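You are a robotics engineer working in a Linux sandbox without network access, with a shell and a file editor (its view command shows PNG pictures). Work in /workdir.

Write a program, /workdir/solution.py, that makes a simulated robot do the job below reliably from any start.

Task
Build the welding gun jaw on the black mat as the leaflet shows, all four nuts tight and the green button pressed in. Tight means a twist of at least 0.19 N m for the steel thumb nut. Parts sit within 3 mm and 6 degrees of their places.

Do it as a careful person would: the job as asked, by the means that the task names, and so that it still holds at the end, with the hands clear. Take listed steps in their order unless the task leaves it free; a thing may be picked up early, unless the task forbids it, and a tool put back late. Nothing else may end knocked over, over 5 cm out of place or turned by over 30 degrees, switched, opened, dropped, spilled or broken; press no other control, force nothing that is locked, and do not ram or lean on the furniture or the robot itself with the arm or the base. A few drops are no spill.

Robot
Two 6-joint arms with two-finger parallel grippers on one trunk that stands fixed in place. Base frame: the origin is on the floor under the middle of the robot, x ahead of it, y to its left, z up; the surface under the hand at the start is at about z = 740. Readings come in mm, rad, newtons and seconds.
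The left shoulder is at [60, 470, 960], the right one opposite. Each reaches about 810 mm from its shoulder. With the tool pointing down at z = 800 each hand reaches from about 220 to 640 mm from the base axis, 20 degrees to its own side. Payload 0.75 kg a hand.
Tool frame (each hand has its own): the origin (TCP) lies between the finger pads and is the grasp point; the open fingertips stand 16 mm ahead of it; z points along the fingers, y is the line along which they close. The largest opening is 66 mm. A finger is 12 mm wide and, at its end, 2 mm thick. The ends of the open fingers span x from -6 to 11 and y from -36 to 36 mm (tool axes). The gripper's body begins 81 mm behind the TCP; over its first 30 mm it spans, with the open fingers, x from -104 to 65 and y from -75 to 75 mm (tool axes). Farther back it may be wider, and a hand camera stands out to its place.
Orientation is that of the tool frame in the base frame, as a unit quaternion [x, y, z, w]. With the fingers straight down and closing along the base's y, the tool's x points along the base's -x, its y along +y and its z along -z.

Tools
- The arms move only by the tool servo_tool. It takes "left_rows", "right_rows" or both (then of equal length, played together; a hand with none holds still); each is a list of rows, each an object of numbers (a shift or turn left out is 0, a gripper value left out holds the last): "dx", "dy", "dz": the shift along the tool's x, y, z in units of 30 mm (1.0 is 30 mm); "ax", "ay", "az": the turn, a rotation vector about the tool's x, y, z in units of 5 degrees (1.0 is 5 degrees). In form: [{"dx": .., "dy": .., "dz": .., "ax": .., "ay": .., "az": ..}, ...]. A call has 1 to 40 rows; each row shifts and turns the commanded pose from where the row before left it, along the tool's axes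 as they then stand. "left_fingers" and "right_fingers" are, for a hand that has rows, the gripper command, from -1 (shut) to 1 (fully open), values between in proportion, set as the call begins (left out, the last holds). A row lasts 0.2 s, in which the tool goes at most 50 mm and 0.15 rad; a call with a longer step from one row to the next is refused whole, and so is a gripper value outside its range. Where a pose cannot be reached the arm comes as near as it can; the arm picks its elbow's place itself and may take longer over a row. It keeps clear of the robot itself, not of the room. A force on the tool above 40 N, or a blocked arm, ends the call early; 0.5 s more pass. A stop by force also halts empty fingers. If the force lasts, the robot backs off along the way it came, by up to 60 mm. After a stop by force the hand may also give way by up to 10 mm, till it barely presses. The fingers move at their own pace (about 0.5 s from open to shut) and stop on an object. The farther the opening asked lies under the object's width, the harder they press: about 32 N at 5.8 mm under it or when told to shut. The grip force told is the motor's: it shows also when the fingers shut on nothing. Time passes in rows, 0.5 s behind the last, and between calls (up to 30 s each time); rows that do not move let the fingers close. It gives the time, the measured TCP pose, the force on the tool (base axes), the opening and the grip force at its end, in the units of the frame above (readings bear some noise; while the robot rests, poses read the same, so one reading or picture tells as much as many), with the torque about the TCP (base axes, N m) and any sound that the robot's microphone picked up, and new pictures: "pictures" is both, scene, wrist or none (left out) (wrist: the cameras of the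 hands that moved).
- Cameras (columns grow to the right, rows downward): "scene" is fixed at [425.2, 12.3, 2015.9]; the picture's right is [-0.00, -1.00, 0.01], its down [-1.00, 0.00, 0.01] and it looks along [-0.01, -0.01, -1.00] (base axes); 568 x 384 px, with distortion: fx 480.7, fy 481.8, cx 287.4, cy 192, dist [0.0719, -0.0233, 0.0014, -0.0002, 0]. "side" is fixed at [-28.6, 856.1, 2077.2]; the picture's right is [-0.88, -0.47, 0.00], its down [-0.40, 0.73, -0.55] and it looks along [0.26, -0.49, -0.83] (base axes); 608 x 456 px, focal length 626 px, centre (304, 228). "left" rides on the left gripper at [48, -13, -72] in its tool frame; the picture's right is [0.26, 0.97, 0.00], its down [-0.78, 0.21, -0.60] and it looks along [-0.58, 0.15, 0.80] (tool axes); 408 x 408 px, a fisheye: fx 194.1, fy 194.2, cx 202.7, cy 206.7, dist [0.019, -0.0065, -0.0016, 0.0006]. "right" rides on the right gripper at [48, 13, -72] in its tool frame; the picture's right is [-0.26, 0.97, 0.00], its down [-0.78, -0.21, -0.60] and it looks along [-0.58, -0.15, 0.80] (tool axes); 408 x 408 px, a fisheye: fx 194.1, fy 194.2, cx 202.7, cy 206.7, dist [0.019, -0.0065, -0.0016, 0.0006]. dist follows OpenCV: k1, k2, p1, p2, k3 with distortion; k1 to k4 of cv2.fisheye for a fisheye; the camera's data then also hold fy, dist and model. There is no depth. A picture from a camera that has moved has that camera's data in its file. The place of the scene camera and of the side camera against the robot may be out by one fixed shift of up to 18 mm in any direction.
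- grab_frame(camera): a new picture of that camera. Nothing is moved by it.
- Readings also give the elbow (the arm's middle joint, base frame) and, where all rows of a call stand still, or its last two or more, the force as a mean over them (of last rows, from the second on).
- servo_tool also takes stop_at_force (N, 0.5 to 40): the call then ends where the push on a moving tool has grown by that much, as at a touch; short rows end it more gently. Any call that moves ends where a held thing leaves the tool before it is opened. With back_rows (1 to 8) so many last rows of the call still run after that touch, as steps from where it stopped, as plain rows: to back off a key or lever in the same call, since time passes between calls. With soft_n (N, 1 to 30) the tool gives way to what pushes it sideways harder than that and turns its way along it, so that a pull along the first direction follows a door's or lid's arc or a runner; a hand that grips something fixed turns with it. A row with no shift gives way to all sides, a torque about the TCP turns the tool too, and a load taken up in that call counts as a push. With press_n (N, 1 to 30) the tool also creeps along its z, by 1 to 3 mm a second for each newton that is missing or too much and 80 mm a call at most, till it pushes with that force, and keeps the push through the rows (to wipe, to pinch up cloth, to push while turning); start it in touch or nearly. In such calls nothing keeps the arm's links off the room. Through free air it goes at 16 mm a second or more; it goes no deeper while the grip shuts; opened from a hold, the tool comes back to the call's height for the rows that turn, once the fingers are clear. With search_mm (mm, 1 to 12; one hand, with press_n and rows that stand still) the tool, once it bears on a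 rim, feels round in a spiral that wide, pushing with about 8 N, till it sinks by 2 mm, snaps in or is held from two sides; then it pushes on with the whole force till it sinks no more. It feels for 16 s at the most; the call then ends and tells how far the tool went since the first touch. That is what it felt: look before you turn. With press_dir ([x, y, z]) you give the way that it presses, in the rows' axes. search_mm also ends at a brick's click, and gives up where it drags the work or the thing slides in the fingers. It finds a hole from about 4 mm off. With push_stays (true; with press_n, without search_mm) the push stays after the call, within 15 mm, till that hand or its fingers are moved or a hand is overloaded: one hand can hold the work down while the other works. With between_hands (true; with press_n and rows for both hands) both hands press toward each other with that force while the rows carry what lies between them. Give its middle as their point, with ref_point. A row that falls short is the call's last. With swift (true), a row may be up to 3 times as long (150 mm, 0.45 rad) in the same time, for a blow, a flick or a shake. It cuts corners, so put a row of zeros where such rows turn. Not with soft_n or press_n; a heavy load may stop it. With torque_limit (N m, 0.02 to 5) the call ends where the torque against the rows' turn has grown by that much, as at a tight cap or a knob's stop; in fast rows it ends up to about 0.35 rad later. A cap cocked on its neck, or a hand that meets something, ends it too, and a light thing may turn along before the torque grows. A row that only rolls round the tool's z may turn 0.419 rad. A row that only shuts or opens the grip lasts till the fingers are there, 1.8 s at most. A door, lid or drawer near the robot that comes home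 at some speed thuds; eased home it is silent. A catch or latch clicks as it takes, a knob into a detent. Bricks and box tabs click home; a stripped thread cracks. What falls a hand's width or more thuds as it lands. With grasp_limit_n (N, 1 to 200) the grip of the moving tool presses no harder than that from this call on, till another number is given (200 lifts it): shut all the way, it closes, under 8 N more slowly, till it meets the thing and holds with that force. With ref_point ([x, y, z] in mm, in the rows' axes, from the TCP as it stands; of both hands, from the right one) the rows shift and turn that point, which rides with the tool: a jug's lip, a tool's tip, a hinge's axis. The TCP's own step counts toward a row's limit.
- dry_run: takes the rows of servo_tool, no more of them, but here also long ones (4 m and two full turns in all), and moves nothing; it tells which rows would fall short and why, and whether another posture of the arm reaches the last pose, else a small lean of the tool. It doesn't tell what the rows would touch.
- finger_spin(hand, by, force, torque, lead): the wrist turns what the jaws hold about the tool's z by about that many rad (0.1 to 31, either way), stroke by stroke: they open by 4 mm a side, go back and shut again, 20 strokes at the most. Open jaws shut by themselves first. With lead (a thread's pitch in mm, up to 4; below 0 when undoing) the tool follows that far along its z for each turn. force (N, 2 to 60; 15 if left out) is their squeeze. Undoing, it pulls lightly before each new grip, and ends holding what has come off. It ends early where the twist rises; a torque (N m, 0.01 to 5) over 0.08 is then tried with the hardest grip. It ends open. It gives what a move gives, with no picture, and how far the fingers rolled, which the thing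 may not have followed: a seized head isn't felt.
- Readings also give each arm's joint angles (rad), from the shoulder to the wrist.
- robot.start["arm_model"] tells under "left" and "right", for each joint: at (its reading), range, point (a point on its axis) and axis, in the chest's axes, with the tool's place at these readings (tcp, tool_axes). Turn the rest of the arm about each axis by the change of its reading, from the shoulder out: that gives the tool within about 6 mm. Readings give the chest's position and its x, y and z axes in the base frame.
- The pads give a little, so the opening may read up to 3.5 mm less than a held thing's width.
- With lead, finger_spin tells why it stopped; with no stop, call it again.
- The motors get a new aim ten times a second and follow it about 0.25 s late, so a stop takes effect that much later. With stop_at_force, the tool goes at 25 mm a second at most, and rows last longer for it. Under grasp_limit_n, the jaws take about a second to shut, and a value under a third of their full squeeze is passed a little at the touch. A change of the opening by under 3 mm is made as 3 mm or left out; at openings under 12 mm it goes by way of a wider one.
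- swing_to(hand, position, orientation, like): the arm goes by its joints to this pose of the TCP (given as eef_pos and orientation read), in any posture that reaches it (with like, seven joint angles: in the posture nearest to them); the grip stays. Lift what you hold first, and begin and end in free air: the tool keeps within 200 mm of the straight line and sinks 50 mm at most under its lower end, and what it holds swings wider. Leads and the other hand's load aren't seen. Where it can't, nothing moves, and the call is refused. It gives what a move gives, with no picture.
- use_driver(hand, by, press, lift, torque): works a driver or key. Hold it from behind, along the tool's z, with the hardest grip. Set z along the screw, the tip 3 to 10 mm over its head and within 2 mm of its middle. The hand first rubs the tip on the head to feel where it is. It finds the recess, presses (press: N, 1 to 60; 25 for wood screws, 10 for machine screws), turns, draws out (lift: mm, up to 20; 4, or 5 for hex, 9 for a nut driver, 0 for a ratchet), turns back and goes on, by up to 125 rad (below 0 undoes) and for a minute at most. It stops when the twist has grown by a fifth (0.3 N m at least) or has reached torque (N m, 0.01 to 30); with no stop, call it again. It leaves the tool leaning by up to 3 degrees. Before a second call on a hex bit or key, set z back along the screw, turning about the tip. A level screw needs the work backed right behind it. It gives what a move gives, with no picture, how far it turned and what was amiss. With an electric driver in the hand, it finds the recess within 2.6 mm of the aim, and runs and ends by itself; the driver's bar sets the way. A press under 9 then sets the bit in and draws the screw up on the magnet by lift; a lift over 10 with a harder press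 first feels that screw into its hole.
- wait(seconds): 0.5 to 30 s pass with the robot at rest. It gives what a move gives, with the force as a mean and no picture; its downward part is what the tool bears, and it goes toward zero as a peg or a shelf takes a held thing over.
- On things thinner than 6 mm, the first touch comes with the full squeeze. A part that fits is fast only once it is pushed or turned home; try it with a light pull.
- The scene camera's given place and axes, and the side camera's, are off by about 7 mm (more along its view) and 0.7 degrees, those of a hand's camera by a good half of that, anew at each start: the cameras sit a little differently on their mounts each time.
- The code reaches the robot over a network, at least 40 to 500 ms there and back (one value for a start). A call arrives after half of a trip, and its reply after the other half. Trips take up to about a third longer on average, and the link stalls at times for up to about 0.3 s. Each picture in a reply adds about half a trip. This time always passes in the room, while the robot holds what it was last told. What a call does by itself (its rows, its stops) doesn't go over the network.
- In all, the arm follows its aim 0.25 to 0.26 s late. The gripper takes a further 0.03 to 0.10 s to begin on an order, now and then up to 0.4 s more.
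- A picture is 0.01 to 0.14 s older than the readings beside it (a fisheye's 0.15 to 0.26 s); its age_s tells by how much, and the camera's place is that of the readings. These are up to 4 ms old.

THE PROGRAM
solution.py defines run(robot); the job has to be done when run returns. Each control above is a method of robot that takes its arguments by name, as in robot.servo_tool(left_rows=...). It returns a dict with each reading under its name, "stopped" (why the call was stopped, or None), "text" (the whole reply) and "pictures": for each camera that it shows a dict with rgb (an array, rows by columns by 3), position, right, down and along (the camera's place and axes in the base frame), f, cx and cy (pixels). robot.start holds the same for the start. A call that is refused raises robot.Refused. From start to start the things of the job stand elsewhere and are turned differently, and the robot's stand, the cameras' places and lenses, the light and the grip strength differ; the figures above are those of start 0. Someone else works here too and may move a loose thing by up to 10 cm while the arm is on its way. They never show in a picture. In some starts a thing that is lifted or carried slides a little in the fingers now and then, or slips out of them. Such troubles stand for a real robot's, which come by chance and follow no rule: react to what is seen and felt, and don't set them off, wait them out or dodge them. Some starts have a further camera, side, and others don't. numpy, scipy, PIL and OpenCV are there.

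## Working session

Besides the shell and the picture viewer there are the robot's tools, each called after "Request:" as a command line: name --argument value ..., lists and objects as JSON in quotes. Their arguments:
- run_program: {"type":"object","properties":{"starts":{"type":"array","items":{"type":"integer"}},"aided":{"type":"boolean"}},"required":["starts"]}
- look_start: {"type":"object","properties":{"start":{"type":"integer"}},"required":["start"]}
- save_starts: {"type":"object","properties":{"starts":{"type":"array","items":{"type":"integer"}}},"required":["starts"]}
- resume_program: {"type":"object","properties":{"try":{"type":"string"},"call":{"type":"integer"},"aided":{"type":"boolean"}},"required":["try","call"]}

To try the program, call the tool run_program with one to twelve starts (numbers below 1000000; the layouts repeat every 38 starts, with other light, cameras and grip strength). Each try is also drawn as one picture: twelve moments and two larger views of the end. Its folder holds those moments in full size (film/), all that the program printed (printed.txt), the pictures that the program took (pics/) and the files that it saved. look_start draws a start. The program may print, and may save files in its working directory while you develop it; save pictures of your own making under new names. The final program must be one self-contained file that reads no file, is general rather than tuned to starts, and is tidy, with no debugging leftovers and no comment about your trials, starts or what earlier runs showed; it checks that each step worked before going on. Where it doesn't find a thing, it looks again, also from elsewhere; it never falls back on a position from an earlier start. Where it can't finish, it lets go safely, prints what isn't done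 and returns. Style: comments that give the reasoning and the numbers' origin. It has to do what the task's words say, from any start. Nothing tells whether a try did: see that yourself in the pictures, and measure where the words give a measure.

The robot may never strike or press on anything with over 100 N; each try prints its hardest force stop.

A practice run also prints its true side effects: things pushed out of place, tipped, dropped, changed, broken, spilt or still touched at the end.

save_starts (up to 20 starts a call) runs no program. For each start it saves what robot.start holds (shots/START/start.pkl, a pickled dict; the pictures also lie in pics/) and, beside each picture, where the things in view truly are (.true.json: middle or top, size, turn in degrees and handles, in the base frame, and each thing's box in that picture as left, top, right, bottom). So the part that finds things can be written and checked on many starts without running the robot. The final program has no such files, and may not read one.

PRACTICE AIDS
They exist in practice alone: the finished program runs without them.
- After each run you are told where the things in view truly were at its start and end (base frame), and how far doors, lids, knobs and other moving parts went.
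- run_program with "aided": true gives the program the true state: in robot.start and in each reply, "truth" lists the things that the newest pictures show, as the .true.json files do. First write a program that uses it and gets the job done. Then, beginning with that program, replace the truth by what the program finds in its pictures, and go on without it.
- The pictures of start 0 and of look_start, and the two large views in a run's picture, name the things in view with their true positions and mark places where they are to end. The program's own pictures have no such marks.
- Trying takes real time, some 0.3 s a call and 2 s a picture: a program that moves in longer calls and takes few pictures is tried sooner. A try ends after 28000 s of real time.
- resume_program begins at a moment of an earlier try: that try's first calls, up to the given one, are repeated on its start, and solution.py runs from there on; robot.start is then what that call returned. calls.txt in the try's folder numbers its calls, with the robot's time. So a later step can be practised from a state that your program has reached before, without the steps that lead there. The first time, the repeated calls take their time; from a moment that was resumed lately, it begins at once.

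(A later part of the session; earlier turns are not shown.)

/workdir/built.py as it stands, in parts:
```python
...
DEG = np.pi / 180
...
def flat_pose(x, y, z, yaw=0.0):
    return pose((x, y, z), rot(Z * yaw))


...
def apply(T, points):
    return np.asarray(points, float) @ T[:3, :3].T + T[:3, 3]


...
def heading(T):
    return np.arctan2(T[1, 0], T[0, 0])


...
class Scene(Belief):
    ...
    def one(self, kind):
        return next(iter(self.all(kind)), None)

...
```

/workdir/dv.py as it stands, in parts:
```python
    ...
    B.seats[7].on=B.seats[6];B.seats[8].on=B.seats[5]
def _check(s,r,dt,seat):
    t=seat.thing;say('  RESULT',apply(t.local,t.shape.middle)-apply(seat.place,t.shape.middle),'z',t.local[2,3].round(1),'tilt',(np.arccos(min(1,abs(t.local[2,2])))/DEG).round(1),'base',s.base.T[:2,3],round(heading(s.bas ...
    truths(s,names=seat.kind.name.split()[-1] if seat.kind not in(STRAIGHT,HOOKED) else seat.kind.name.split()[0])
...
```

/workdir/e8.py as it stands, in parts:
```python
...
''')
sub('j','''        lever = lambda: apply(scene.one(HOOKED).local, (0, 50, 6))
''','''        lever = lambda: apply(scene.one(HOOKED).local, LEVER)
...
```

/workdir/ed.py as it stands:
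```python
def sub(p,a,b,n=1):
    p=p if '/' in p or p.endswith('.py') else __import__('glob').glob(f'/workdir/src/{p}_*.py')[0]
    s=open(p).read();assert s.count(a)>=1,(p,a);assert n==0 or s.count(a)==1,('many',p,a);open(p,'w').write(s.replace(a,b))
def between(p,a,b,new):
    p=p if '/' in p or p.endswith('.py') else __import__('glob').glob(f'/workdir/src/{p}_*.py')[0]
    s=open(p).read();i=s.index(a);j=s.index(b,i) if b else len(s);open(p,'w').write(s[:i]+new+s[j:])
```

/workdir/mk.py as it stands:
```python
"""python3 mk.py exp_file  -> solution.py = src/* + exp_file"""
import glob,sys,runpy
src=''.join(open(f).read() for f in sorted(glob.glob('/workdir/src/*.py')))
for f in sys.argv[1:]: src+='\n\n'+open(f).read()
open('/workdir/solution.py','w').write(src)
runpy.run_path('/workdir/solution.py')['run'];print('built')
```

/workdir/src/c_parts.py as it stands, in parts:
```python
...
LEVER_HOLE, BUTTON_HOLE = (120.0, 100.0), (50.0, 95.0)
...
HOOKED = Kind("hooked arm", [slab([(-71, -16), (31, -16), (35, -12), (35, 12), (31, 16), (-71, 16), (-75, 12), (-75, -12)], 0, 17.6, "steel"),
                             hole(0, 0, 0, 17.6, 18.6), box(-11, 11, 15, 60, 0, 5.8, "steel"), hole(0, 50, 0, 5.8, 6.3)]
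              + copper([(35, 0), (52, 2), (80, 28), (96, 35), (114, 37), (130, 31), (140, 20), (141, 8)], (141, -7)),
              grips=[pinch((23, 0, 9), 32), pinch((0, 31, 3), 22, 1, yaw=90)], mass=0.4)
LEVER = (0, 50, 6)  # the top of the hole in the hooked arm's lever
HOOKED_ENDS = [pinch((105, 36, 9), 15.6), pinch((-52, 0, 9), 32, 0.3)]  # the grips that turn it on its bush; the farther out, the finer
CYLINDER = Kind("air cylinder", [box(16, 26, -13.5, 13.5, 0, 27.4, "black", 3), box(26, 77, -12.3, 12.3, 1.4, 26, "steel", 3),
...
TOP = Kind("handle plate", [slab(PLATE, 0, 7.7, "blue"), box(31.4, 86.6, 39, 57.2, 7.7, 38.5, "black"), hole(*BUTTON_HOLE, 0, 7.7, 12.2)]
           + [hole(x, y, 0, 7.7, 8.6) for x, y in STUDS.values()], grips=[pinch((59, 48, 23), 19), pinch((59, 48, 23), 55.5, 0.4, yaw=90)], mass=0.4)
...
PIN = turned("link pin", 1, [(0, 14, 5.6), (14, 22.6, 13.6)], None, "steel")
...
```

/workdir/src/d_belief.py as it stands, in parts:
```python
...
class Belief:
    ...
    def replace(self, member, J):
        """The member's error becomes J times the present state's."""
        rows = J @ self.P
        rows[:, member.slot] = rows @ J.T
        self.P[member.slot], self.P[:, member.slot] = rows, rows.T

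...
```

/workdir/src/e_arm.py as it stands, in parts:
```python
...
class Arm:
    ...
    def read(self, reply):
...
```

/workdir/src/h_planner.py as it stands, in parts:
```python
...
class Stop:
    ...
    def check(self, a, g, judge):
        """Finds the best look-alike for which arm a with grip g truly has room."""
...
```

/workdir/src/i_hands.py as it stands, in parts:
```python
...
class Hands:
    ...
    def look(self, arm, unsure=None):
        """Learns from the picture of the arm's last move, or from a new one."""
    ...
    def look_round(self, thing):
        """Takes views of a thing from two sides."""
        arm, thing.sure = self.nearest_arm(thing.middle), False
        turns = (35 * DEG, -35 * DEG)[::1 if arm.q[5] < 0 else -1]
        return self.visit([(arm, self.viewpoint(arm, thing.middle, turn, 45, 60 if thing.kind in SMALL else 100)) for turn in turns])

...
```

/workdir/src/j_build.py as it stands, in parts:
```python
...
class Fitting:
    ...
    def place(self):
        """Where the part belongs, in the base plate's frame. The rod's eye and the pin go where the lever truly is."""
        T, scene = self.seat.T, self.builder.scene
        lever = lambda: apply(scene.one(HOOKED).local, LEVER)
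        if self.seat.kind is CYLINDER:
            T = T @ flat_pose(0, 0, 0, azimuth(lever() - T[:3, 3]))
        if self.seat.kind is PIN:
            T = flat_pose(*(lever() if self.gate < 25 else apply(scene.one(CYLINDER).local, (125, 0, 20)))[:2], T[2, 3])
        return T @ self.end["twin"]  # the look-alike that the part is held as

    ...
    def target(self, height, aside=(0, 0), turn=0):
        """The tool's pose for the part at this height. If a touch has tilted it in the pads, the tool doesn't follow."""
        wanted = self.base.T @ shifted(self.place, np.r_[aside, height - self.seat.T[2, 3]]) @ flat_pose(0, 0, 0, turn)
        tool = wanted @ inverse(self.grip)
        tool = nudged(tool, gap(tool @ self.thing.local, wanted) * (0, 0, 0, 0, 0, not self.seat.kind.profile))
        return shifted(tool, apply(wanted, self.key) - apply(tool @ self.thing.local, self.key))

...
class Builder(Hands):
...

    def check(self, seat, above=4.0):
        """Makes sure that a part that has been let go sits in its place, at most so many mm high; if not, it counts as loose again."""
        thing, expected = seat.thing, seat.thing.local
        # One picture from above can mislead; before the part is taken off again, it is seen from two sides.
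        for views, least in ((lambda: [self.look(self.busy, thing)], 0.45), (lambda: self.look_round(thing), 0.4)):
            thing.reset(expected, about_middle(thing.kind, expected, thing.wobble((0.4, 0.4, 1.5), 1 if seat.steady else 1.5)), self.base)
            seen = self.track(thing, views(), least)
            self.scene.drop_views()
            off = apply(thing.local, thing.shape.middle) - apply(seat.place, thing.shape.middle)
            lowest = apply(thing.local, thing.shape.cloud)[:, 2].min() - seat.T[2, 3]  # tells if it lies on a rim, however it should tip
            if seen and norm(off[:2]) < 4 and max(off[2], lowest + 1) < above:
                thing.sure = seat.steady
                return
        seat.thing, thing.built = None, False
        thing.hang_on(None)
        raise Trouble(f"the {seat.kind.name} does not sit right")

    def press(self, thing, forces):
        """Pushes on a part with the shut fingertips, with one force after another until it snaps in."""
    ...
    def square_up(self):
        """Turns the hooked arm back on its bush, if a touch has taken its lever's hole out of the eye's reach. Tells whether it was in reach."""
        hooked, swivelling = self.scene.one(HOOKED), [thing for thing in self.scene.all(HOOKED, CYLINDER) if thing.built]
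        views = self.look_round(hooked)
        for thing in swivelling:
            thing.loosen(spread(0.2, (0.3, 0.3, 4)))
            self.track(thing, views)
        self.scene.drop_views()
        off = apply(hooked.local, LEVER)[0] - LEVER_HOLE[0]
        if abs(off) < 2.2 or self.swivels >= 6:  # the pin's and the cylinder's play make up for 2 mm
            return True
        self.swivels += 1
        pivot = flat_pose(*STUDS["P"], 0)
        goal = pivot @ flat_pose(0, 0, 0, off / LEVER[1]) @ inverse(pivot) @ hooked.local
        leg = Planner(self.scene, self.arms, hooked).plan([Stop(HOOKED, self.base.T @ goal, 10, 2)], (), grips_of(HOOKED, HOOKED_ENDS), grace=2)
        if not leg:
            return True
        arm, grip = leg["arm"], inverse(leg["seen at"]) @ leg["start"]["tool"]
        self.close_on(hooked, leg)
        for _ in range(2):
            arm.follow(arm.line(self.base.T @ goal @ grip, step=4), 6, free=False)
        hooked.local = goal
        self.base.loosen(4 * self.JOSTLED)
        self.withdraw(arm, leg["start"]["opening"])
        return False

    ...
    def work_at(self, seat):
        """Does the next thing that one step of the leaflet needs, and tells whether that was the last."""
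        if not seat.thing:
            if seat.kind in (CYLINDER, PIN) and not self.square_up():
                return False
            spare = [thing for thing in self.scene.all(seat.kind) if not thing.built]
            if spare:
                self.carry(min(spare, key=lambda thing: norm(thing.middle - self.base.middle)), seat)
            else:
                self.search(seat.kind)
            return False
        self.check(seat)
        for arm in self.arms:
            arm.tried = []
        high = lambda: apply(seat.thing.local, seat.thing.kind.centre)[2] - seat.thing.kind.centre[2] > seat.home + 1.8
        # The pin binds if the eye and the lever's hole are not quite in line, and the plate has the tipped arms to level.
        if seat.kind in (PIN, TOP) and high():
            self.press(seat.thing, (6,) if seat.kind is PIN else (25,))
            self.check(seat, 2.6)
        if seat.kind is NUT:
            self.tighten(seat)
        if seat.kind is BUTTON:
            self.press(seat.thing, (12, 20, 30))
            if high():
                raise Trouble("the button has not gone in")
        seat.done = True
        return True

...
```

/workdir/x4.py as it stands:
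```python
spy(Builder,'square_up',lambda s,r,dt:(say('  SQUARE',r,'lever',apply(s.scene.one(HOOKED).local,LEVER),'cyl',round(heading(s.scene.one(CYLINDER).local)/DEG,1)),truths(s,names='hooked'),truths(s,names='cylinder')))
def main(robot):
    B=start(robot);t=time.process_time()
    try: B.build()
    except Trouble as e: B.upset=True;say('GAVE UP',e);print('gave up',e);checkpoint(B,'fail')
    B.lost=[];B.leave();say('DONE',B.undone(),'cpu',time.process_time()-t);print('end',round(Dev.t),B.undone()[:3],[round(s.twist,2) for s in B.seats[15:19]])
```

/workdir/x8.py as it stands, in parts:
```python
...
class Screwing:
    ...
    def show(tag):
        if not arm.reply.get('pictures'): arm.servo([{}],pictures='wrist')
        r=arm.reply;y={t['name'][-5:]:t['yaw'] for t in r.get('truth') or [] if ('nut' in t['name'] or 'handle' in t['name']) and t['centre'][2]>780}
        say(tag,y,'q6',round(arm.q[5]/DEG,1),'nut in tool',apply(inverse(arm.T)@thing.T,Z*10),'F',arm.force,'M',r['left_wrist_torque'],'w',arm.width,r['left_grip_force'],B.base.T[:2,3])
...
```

View /workdir/v/a.png

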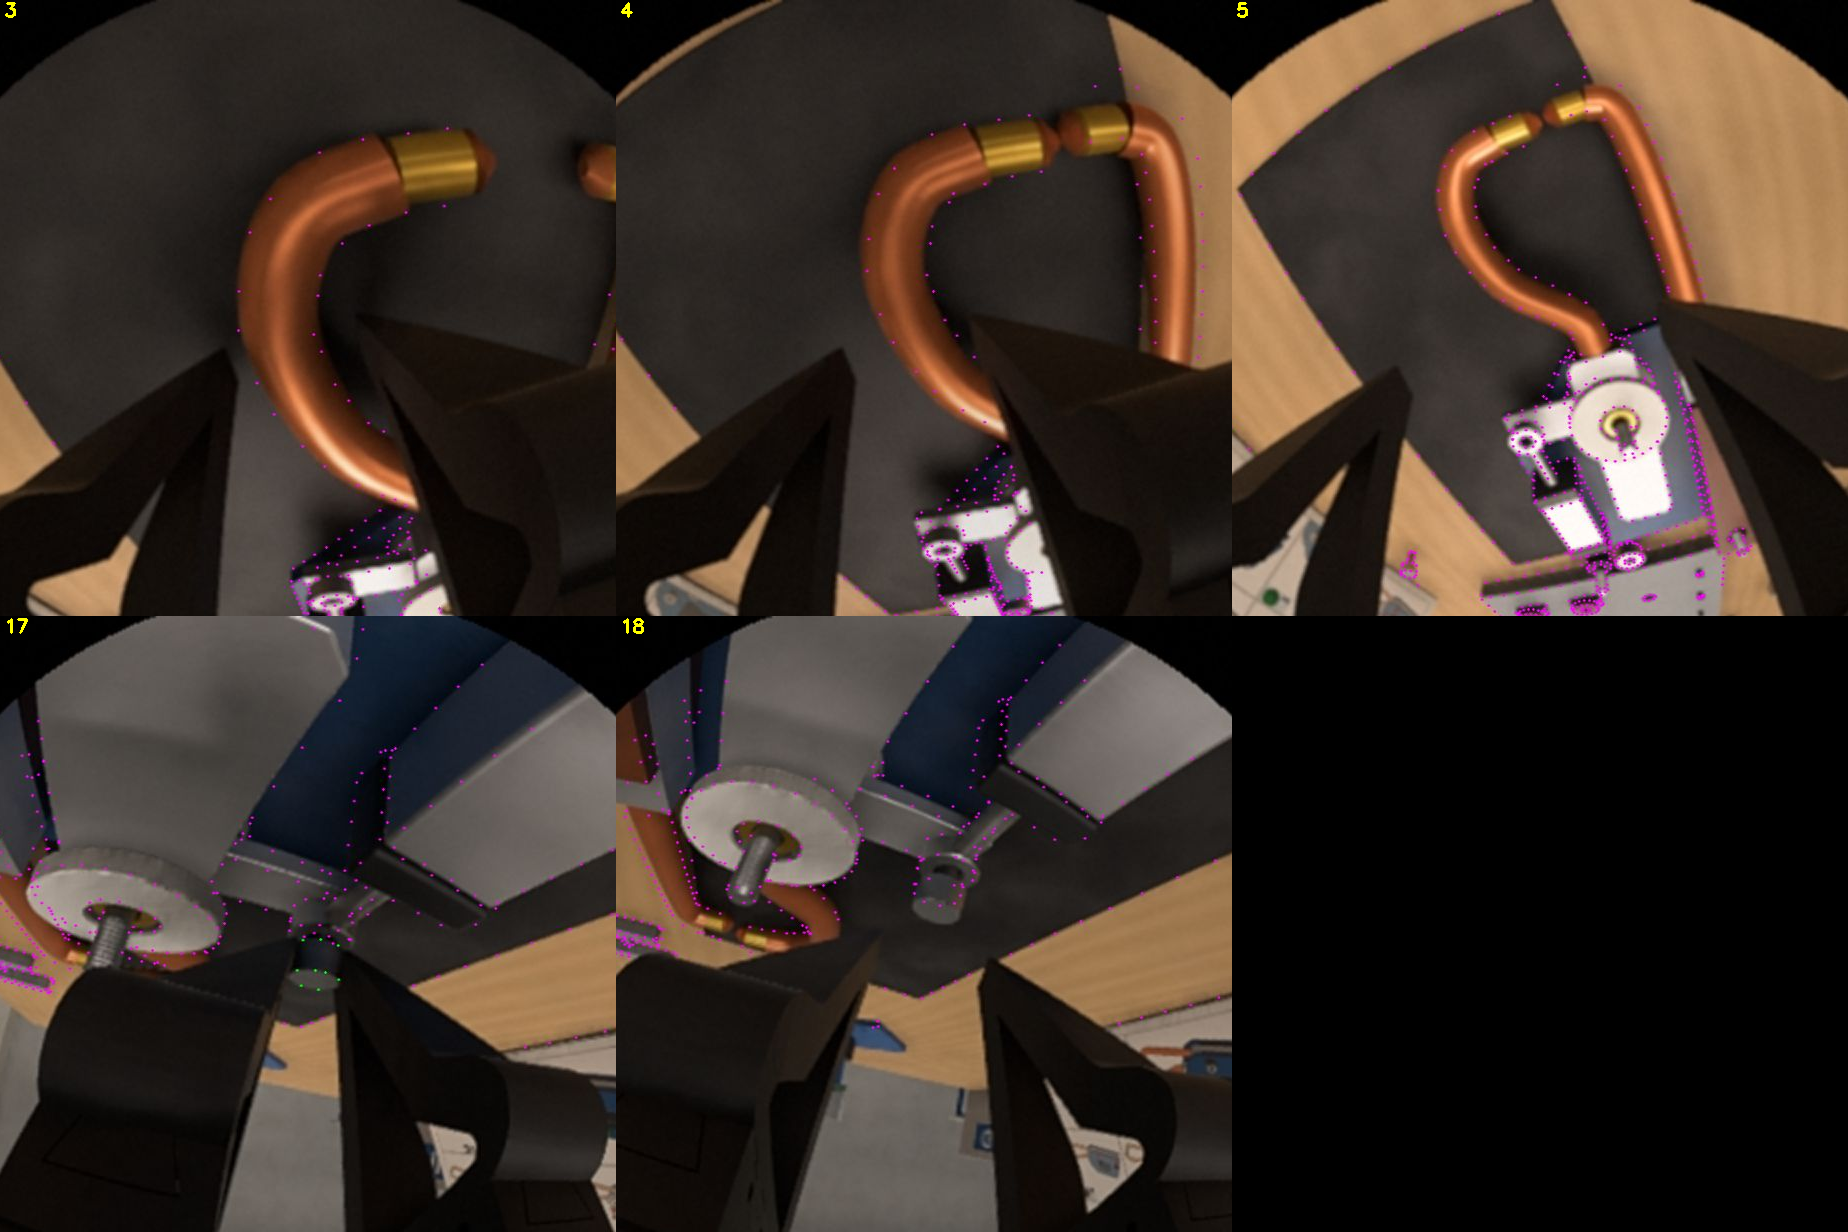

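```bash
cd /workdir; for d in runs/04[0234]_start*; do echo "$d: $(grep -B2 'TRUE steel link pin' $d/log.txt | grep -v '    o' | sed 's/^\[[^]]*\] *//; s/base \[.*//; s/TRUE steel link pin/T/; s/yaw [-0-9.]* //;s/track link pin/sh/' | tr '\n' ' ' | tr -s ' ')"; done | cut -c1-330; tail -14 sim_e8.txt | cut -c1-250
```

```text
runs/040_start14: RESULT [0.03 0.27 3.32] z 17.3 tilt 0.9 T [123.5 99.7 30. ] tilt 10 foot/top [17.7 43.7] 
runs/040_start2: RESULT [-0.03 0.06 1.11] z 15.1 tilt 0.8 T [119.6 99.9 26.4] tilt 2 foot/top [14.7 38.7] 
runs/040_start20: 
runs/040_start22: RESULT [0.13 0.04 1.18] z 15.2 tilt 0.3 T [127. 100.9 26.3] tilt 0 foot/top [14.7 37.7] 
runs/040_start30: RESULT [0.08 0.02 0.77] z 14.8 tilt 0.4 T [119.6 97.8 26.5] tilt 0 foot/top [14.7 37.7] 
runs/040_start8: 
runs/042_start0: RESULT [-0.1 0.15 0.83] z 14.8 tilt 0.6 T [115.7 101.7 26.5] tilt 0 foot/top [14.7 37.7] 
runs/042_start12: RESULT [-0.01 -0.04 0.32] z 14.3 tilt 0.8 T [116.7 95.4 26.3] tilt 0 foot/top [14.7 37.7] 
runs/042_start14: RESULT [-0.12 -0.1 -0.17] z 13.8 tilt 0.4 T [123.2 99.7 26. ] tilt 0 foot/top [14.7 37.7] 
runs/042_start16: RESULT [ 0.05 -0.18 -0.11] z 13.9 tilt 0.8 T [118.1 97.4 26.3] tilt 0 foot/top [14.7 38.7] 
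runs/042_start2: 
runs/042_start20: RESULT [ 0.08 -0.09 0.49] z 14.5 tilt 0.7 T [121. 96.6 26.3] tilt 0 foot/top [14.7 37.7] 
runs/042_start23: RESULT [ 0.18 -0.18 0.44] z 14.4 tilt 0.8 T [122.7 99.1 26.6] tilt 0 foot/top [14.7 37.7] 
runs/042_start29: 
runs/042_start30: RESULT [0.23 0.34 1.41] z 15.4 tilt 0.5 T [115.1 99.4 26.3] tilt 0 foot/top [14.7 37.7] 
runs/042_start31: RESULT [-0.01 0.19 1.16] z 15.2 tilt 0.5 T [120. 97.3 26.8] tilt 0 foot/top [14.7 37.7] 
runs/042_start5: 
runs/042_start7: RESULT [ 0.23 -0.13 0.8 ] z 14.8 tilt 0.7 T [117.5 97.9 26.4] tilt 0 foot/top [14.7 37.7] 
runs/043_start14: RESULT [0.34 0.02 1.51] z 15.5 tilt 0.4 T [125.3 100.7 26.1] tilt 1 foot/top [14.7 38.7] 
runs/043_start29: 
runs/043_start33: sh 0.57 RESULT [-1.83 -0.73 1.19] z 15.2 tilt 1.5 T [120.6 103.5 29.2] tilt 4 foot/top [17.7 41.7] 
runs/043_start5: RESULT [ 0.06 -0.06 -0.17] z 13.8 tilt 0.7 T [120. 100.5 26.9] tilt 0 foot/top [14.7 37.7] 
runs/044_start33: sh 0.49 RESULT [-1.19 1.34 -1.52] z 12.5 tilt 1.6 T [122.1 96.7 31.2] tilt 7 foot/top [18.7 43.7] 
11 [469 209] 4str:via slide-31,39,-12l 8str:via 9cyl:via 12pla:via 17nut:arc105 18s
12 [479 270] 0bus:l45 4str:via slide-31,54,-12l 5arm:clear nut 8str:via 9cyl:via 12pla:via 16nut:via,via,l37 17nut:arc97 28s
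13 [438 253] 2sle:via,l37 4str:via room:nut room:nut slide-16,39,-12l 8str:via 9cyl:via 12pla:via 18nut:via,l38 29s
14 [410 219] 0bus:l53 4str:via slide-45,45,0l 8str:via 9cyl:via 12pla:via 15nut:via,l37 19but:via,via 32s
15 [442 219] 4str:via slide-15,45,0l 8str:via 9cyl:via 12pla:via 16nut:via,l37 17nut:arc105 18nut:via,l37 24s
16 [405 211] 4str:via 6arm:clear nut,via 8str:via 9cyl:via 12pla:via 19but:via,l38 17s
17 [424 206] 1sle:l45 4str:via slide-31,39,-12l 8str:via 9cyl:via 12pla:via,via 17nut:arc105 20s
18 [383 143] slide-17,24,-12l 6arm:via 9cyl:via 17nut:arc105 12s
19 [477 264] 0bus:l45 1sle:via 2sle:l37 4str:via slide-30,45,0l 8str:via 9cyl:via 10spa:l37 12pla:via 16nut:via 17nut:arc105 30s
20 [359 121] 6arm:via 9cyl:via 12pla:via 19but:via,l38 14s
21 [410 153] 1sle:via,l37 4str:via slide-45,30,0l 6arm:clear nut 9cyl:via 12pla:via 15nut:via,l37 17nut:arc90 31s
22 [373 208] 0bus:l38 4str:via slide-30,30,0l 6arm:via 8str:via 9cyl:via 12pla:via 19s
23 [424 -49] slide-30,-120,0r 6arm:clear nut,via 7was:via 11pin:via 14was:l37 17nut:**NONE thumb nut [630, 159, 752] y113 t90** 18nut:l45,arc97 19but:via 31s
24 [428 -55] 0bus:l37 3was:l37 slide-31,-120,0r 6arm:via 7was:via 10spa:l37 11pin:via 14was:l45 15nut:via 16nut:via 17nut:via 18nut:via,r37,arc97 19but:via 38s
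```

```bash
cd /workdir; cat > e9.py <<'E'
from ed import *
sub('j','''        for views, least in ((lambda: [self.look(self.busy, thing)], 0.45), (lambda: self.look_round(thing), 0.4)):''',
'''        # The pin's head looks much like the eye under it, so its likeness has to be the better.
        for views, least in ((lambda: [self.look(self.busy, thing)], 0.7 if seat.kind is PIN else 0.45), (lambda: self.look_round(thing), 0.4)):''')
sub('j','''                thing.sure = seat.steady
                return
''','''                thing.sure = seat.steady
                return seen
''')
sub('j','''at most so many mm high; if not, it counts as loose again."""''','''at most so many mm high; if not, it counts as loose again.

        Gives the share of its lines that show.
        """''')
sub('j','''        self.check(seat)
        for arm''','''        seen = self.check(seat, 6.5 if seat.kind is PIN else 4)
        for arm''')
sub('j','def check(self, seat, above=4.0):','def check(self, seat, above):')
sub('j','''        if seat.kind in (PIN, TOP) and high():
            self.press(seat.thing, (6,) if seat.kind is PIN else (25,))''','''        if seat.kind in (PIN, TOP) and high() or seat.kind is PIN and seen < 0.7:
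            self.press(seat.thing, (8,) if seat.kind is PIN else (25,))''')
sub('j','''        off = apply(hooked.local, LEVER)[0] - LEVER_HOLE[0]
        if abs(off) < 2.2 or self.swivels >= 6:  # the pin's and the cylinder's play make up for 2 mm
''','''        turn = -heading(hooked.local)
        if abs(turn) < 2 * DEG or self.swivels >= 6:  # that is 1.7 mm at the hole, which the pin's and the cylinder's play make up for
''')
sub('j','flat_pose(0, 0, 0, off / LEVER[1])','flat_pose(0, 0, 0, turn)')
sub('c','''LEVER = (0, 50, 6)  # the top of the hole in the hooked arm's lever
''','')
sub('j','apply(scene.one(HOOKED).local, LEVER)','apply(scene.one(HOOKED).local, (0, 50, 6))')
s=open('x4.py').read()
s=s.replace("apply(s.scene.one(HOOKED).local,LEVER),","apply(s.scene.one(HOOKED).local,(0,50,6)),'yaw',round(heading(s.scene.one(HOOKED).local)/DEG,1),").replace("def _check(s,r,dt,seat):","def _check(s,r,dt,seat,*a):")
open('x4.py','w').write(s)
E
python3 e9.py; python3 mk.py dv.py x4.py; sleep 200; tail -13 sim_e8.txt | cut -c1-250
```

```text
built
20 [359 121] 6arm:via 9cyl:via 12pla:via 19but:via,l38 14s
21 [410 153] 1sle:via,l37 4str:via slide-45,30,0l 6arm:clear nut 9cyl:via 12pla:via 15nut:via,l37 17nut:arc90 31s
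22 [373 208] 0bus:l38 4str:via slide-30,30,0l 6arm:via 8str:via 9cyl:via 12pla:via 19s
23 [424 -49] slide-30,-120,0r 6arm:clear nut,via 7was:via 11pin:via 14was:l37 17nut:**NONE thumb nut [630, 159, 752] y113 t90** 18nut:l45,arc97 19but:via 31s
24 [428 -55] 0bus:l37 3was:l37 slide-31,-120,0r 6arm:via 7was:via 10spa:l37 11pin:via 14was:l45 15nut:via 16nut:via 17nut:via 18nut:via,r37,arc97 19but:via 38s
25 [375 200] 0bus:via 4str:via slide-30,30,0l 6arm:via 8str:via 9cyl:via 12pla:via 15nut:via,via,l38 29s
26 [375 200] 4str:via slide-30,30,0l 5arm:clear nut 8str:via 9cyl:via 12pla:via 15nut:via,l38 16nut:via,l38 25s
27 [454 209] 0bus:via,l38 1sle:via,l38 4str:via slide-1,39,-12l 8str:via 9cyl:via 12pla:via 16nut:via,l38 17nut:arc97 37s
28 [374 129] 1sle:l38 slide-31,9,-12l 12pla:via 16nut:**NONE thumb nut [613, 48, 752] y-152 t52** 18nut:l38 18s
29 [453 -80] 0bus:via 3was:via room:button slide-56,-102,12r 6arm:via 7was:via 10spa:l45g3 12pla:via 14was:viag1.5 15nut:via,r37 16nut:via 17nut:via,arc105 18nut:l38,arc90 19but:via 43s
30 [391   3] 3was:via slide-15,-15,0r 6arm:clear nut,via 7was:l38 11pin:via 17nut:via 18nut:arc97 16s
31 [462 -69] 2sle:via 3was:via slide-45,-90,0r 5arm:clear nut 6arm:via 7was:via 14was:viag1.5 15nut:via,r37 16nut:via 17nut:via 18nut:arc90 19but:via 37s
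32 [424 159] 0bus:l45 4str:r38 room:nut slide-31,39,-12l 9cyl:via 12pla:via,via 15nut:via 16nut:l38 17nut:arc97 18nut:via,l38 32s
```

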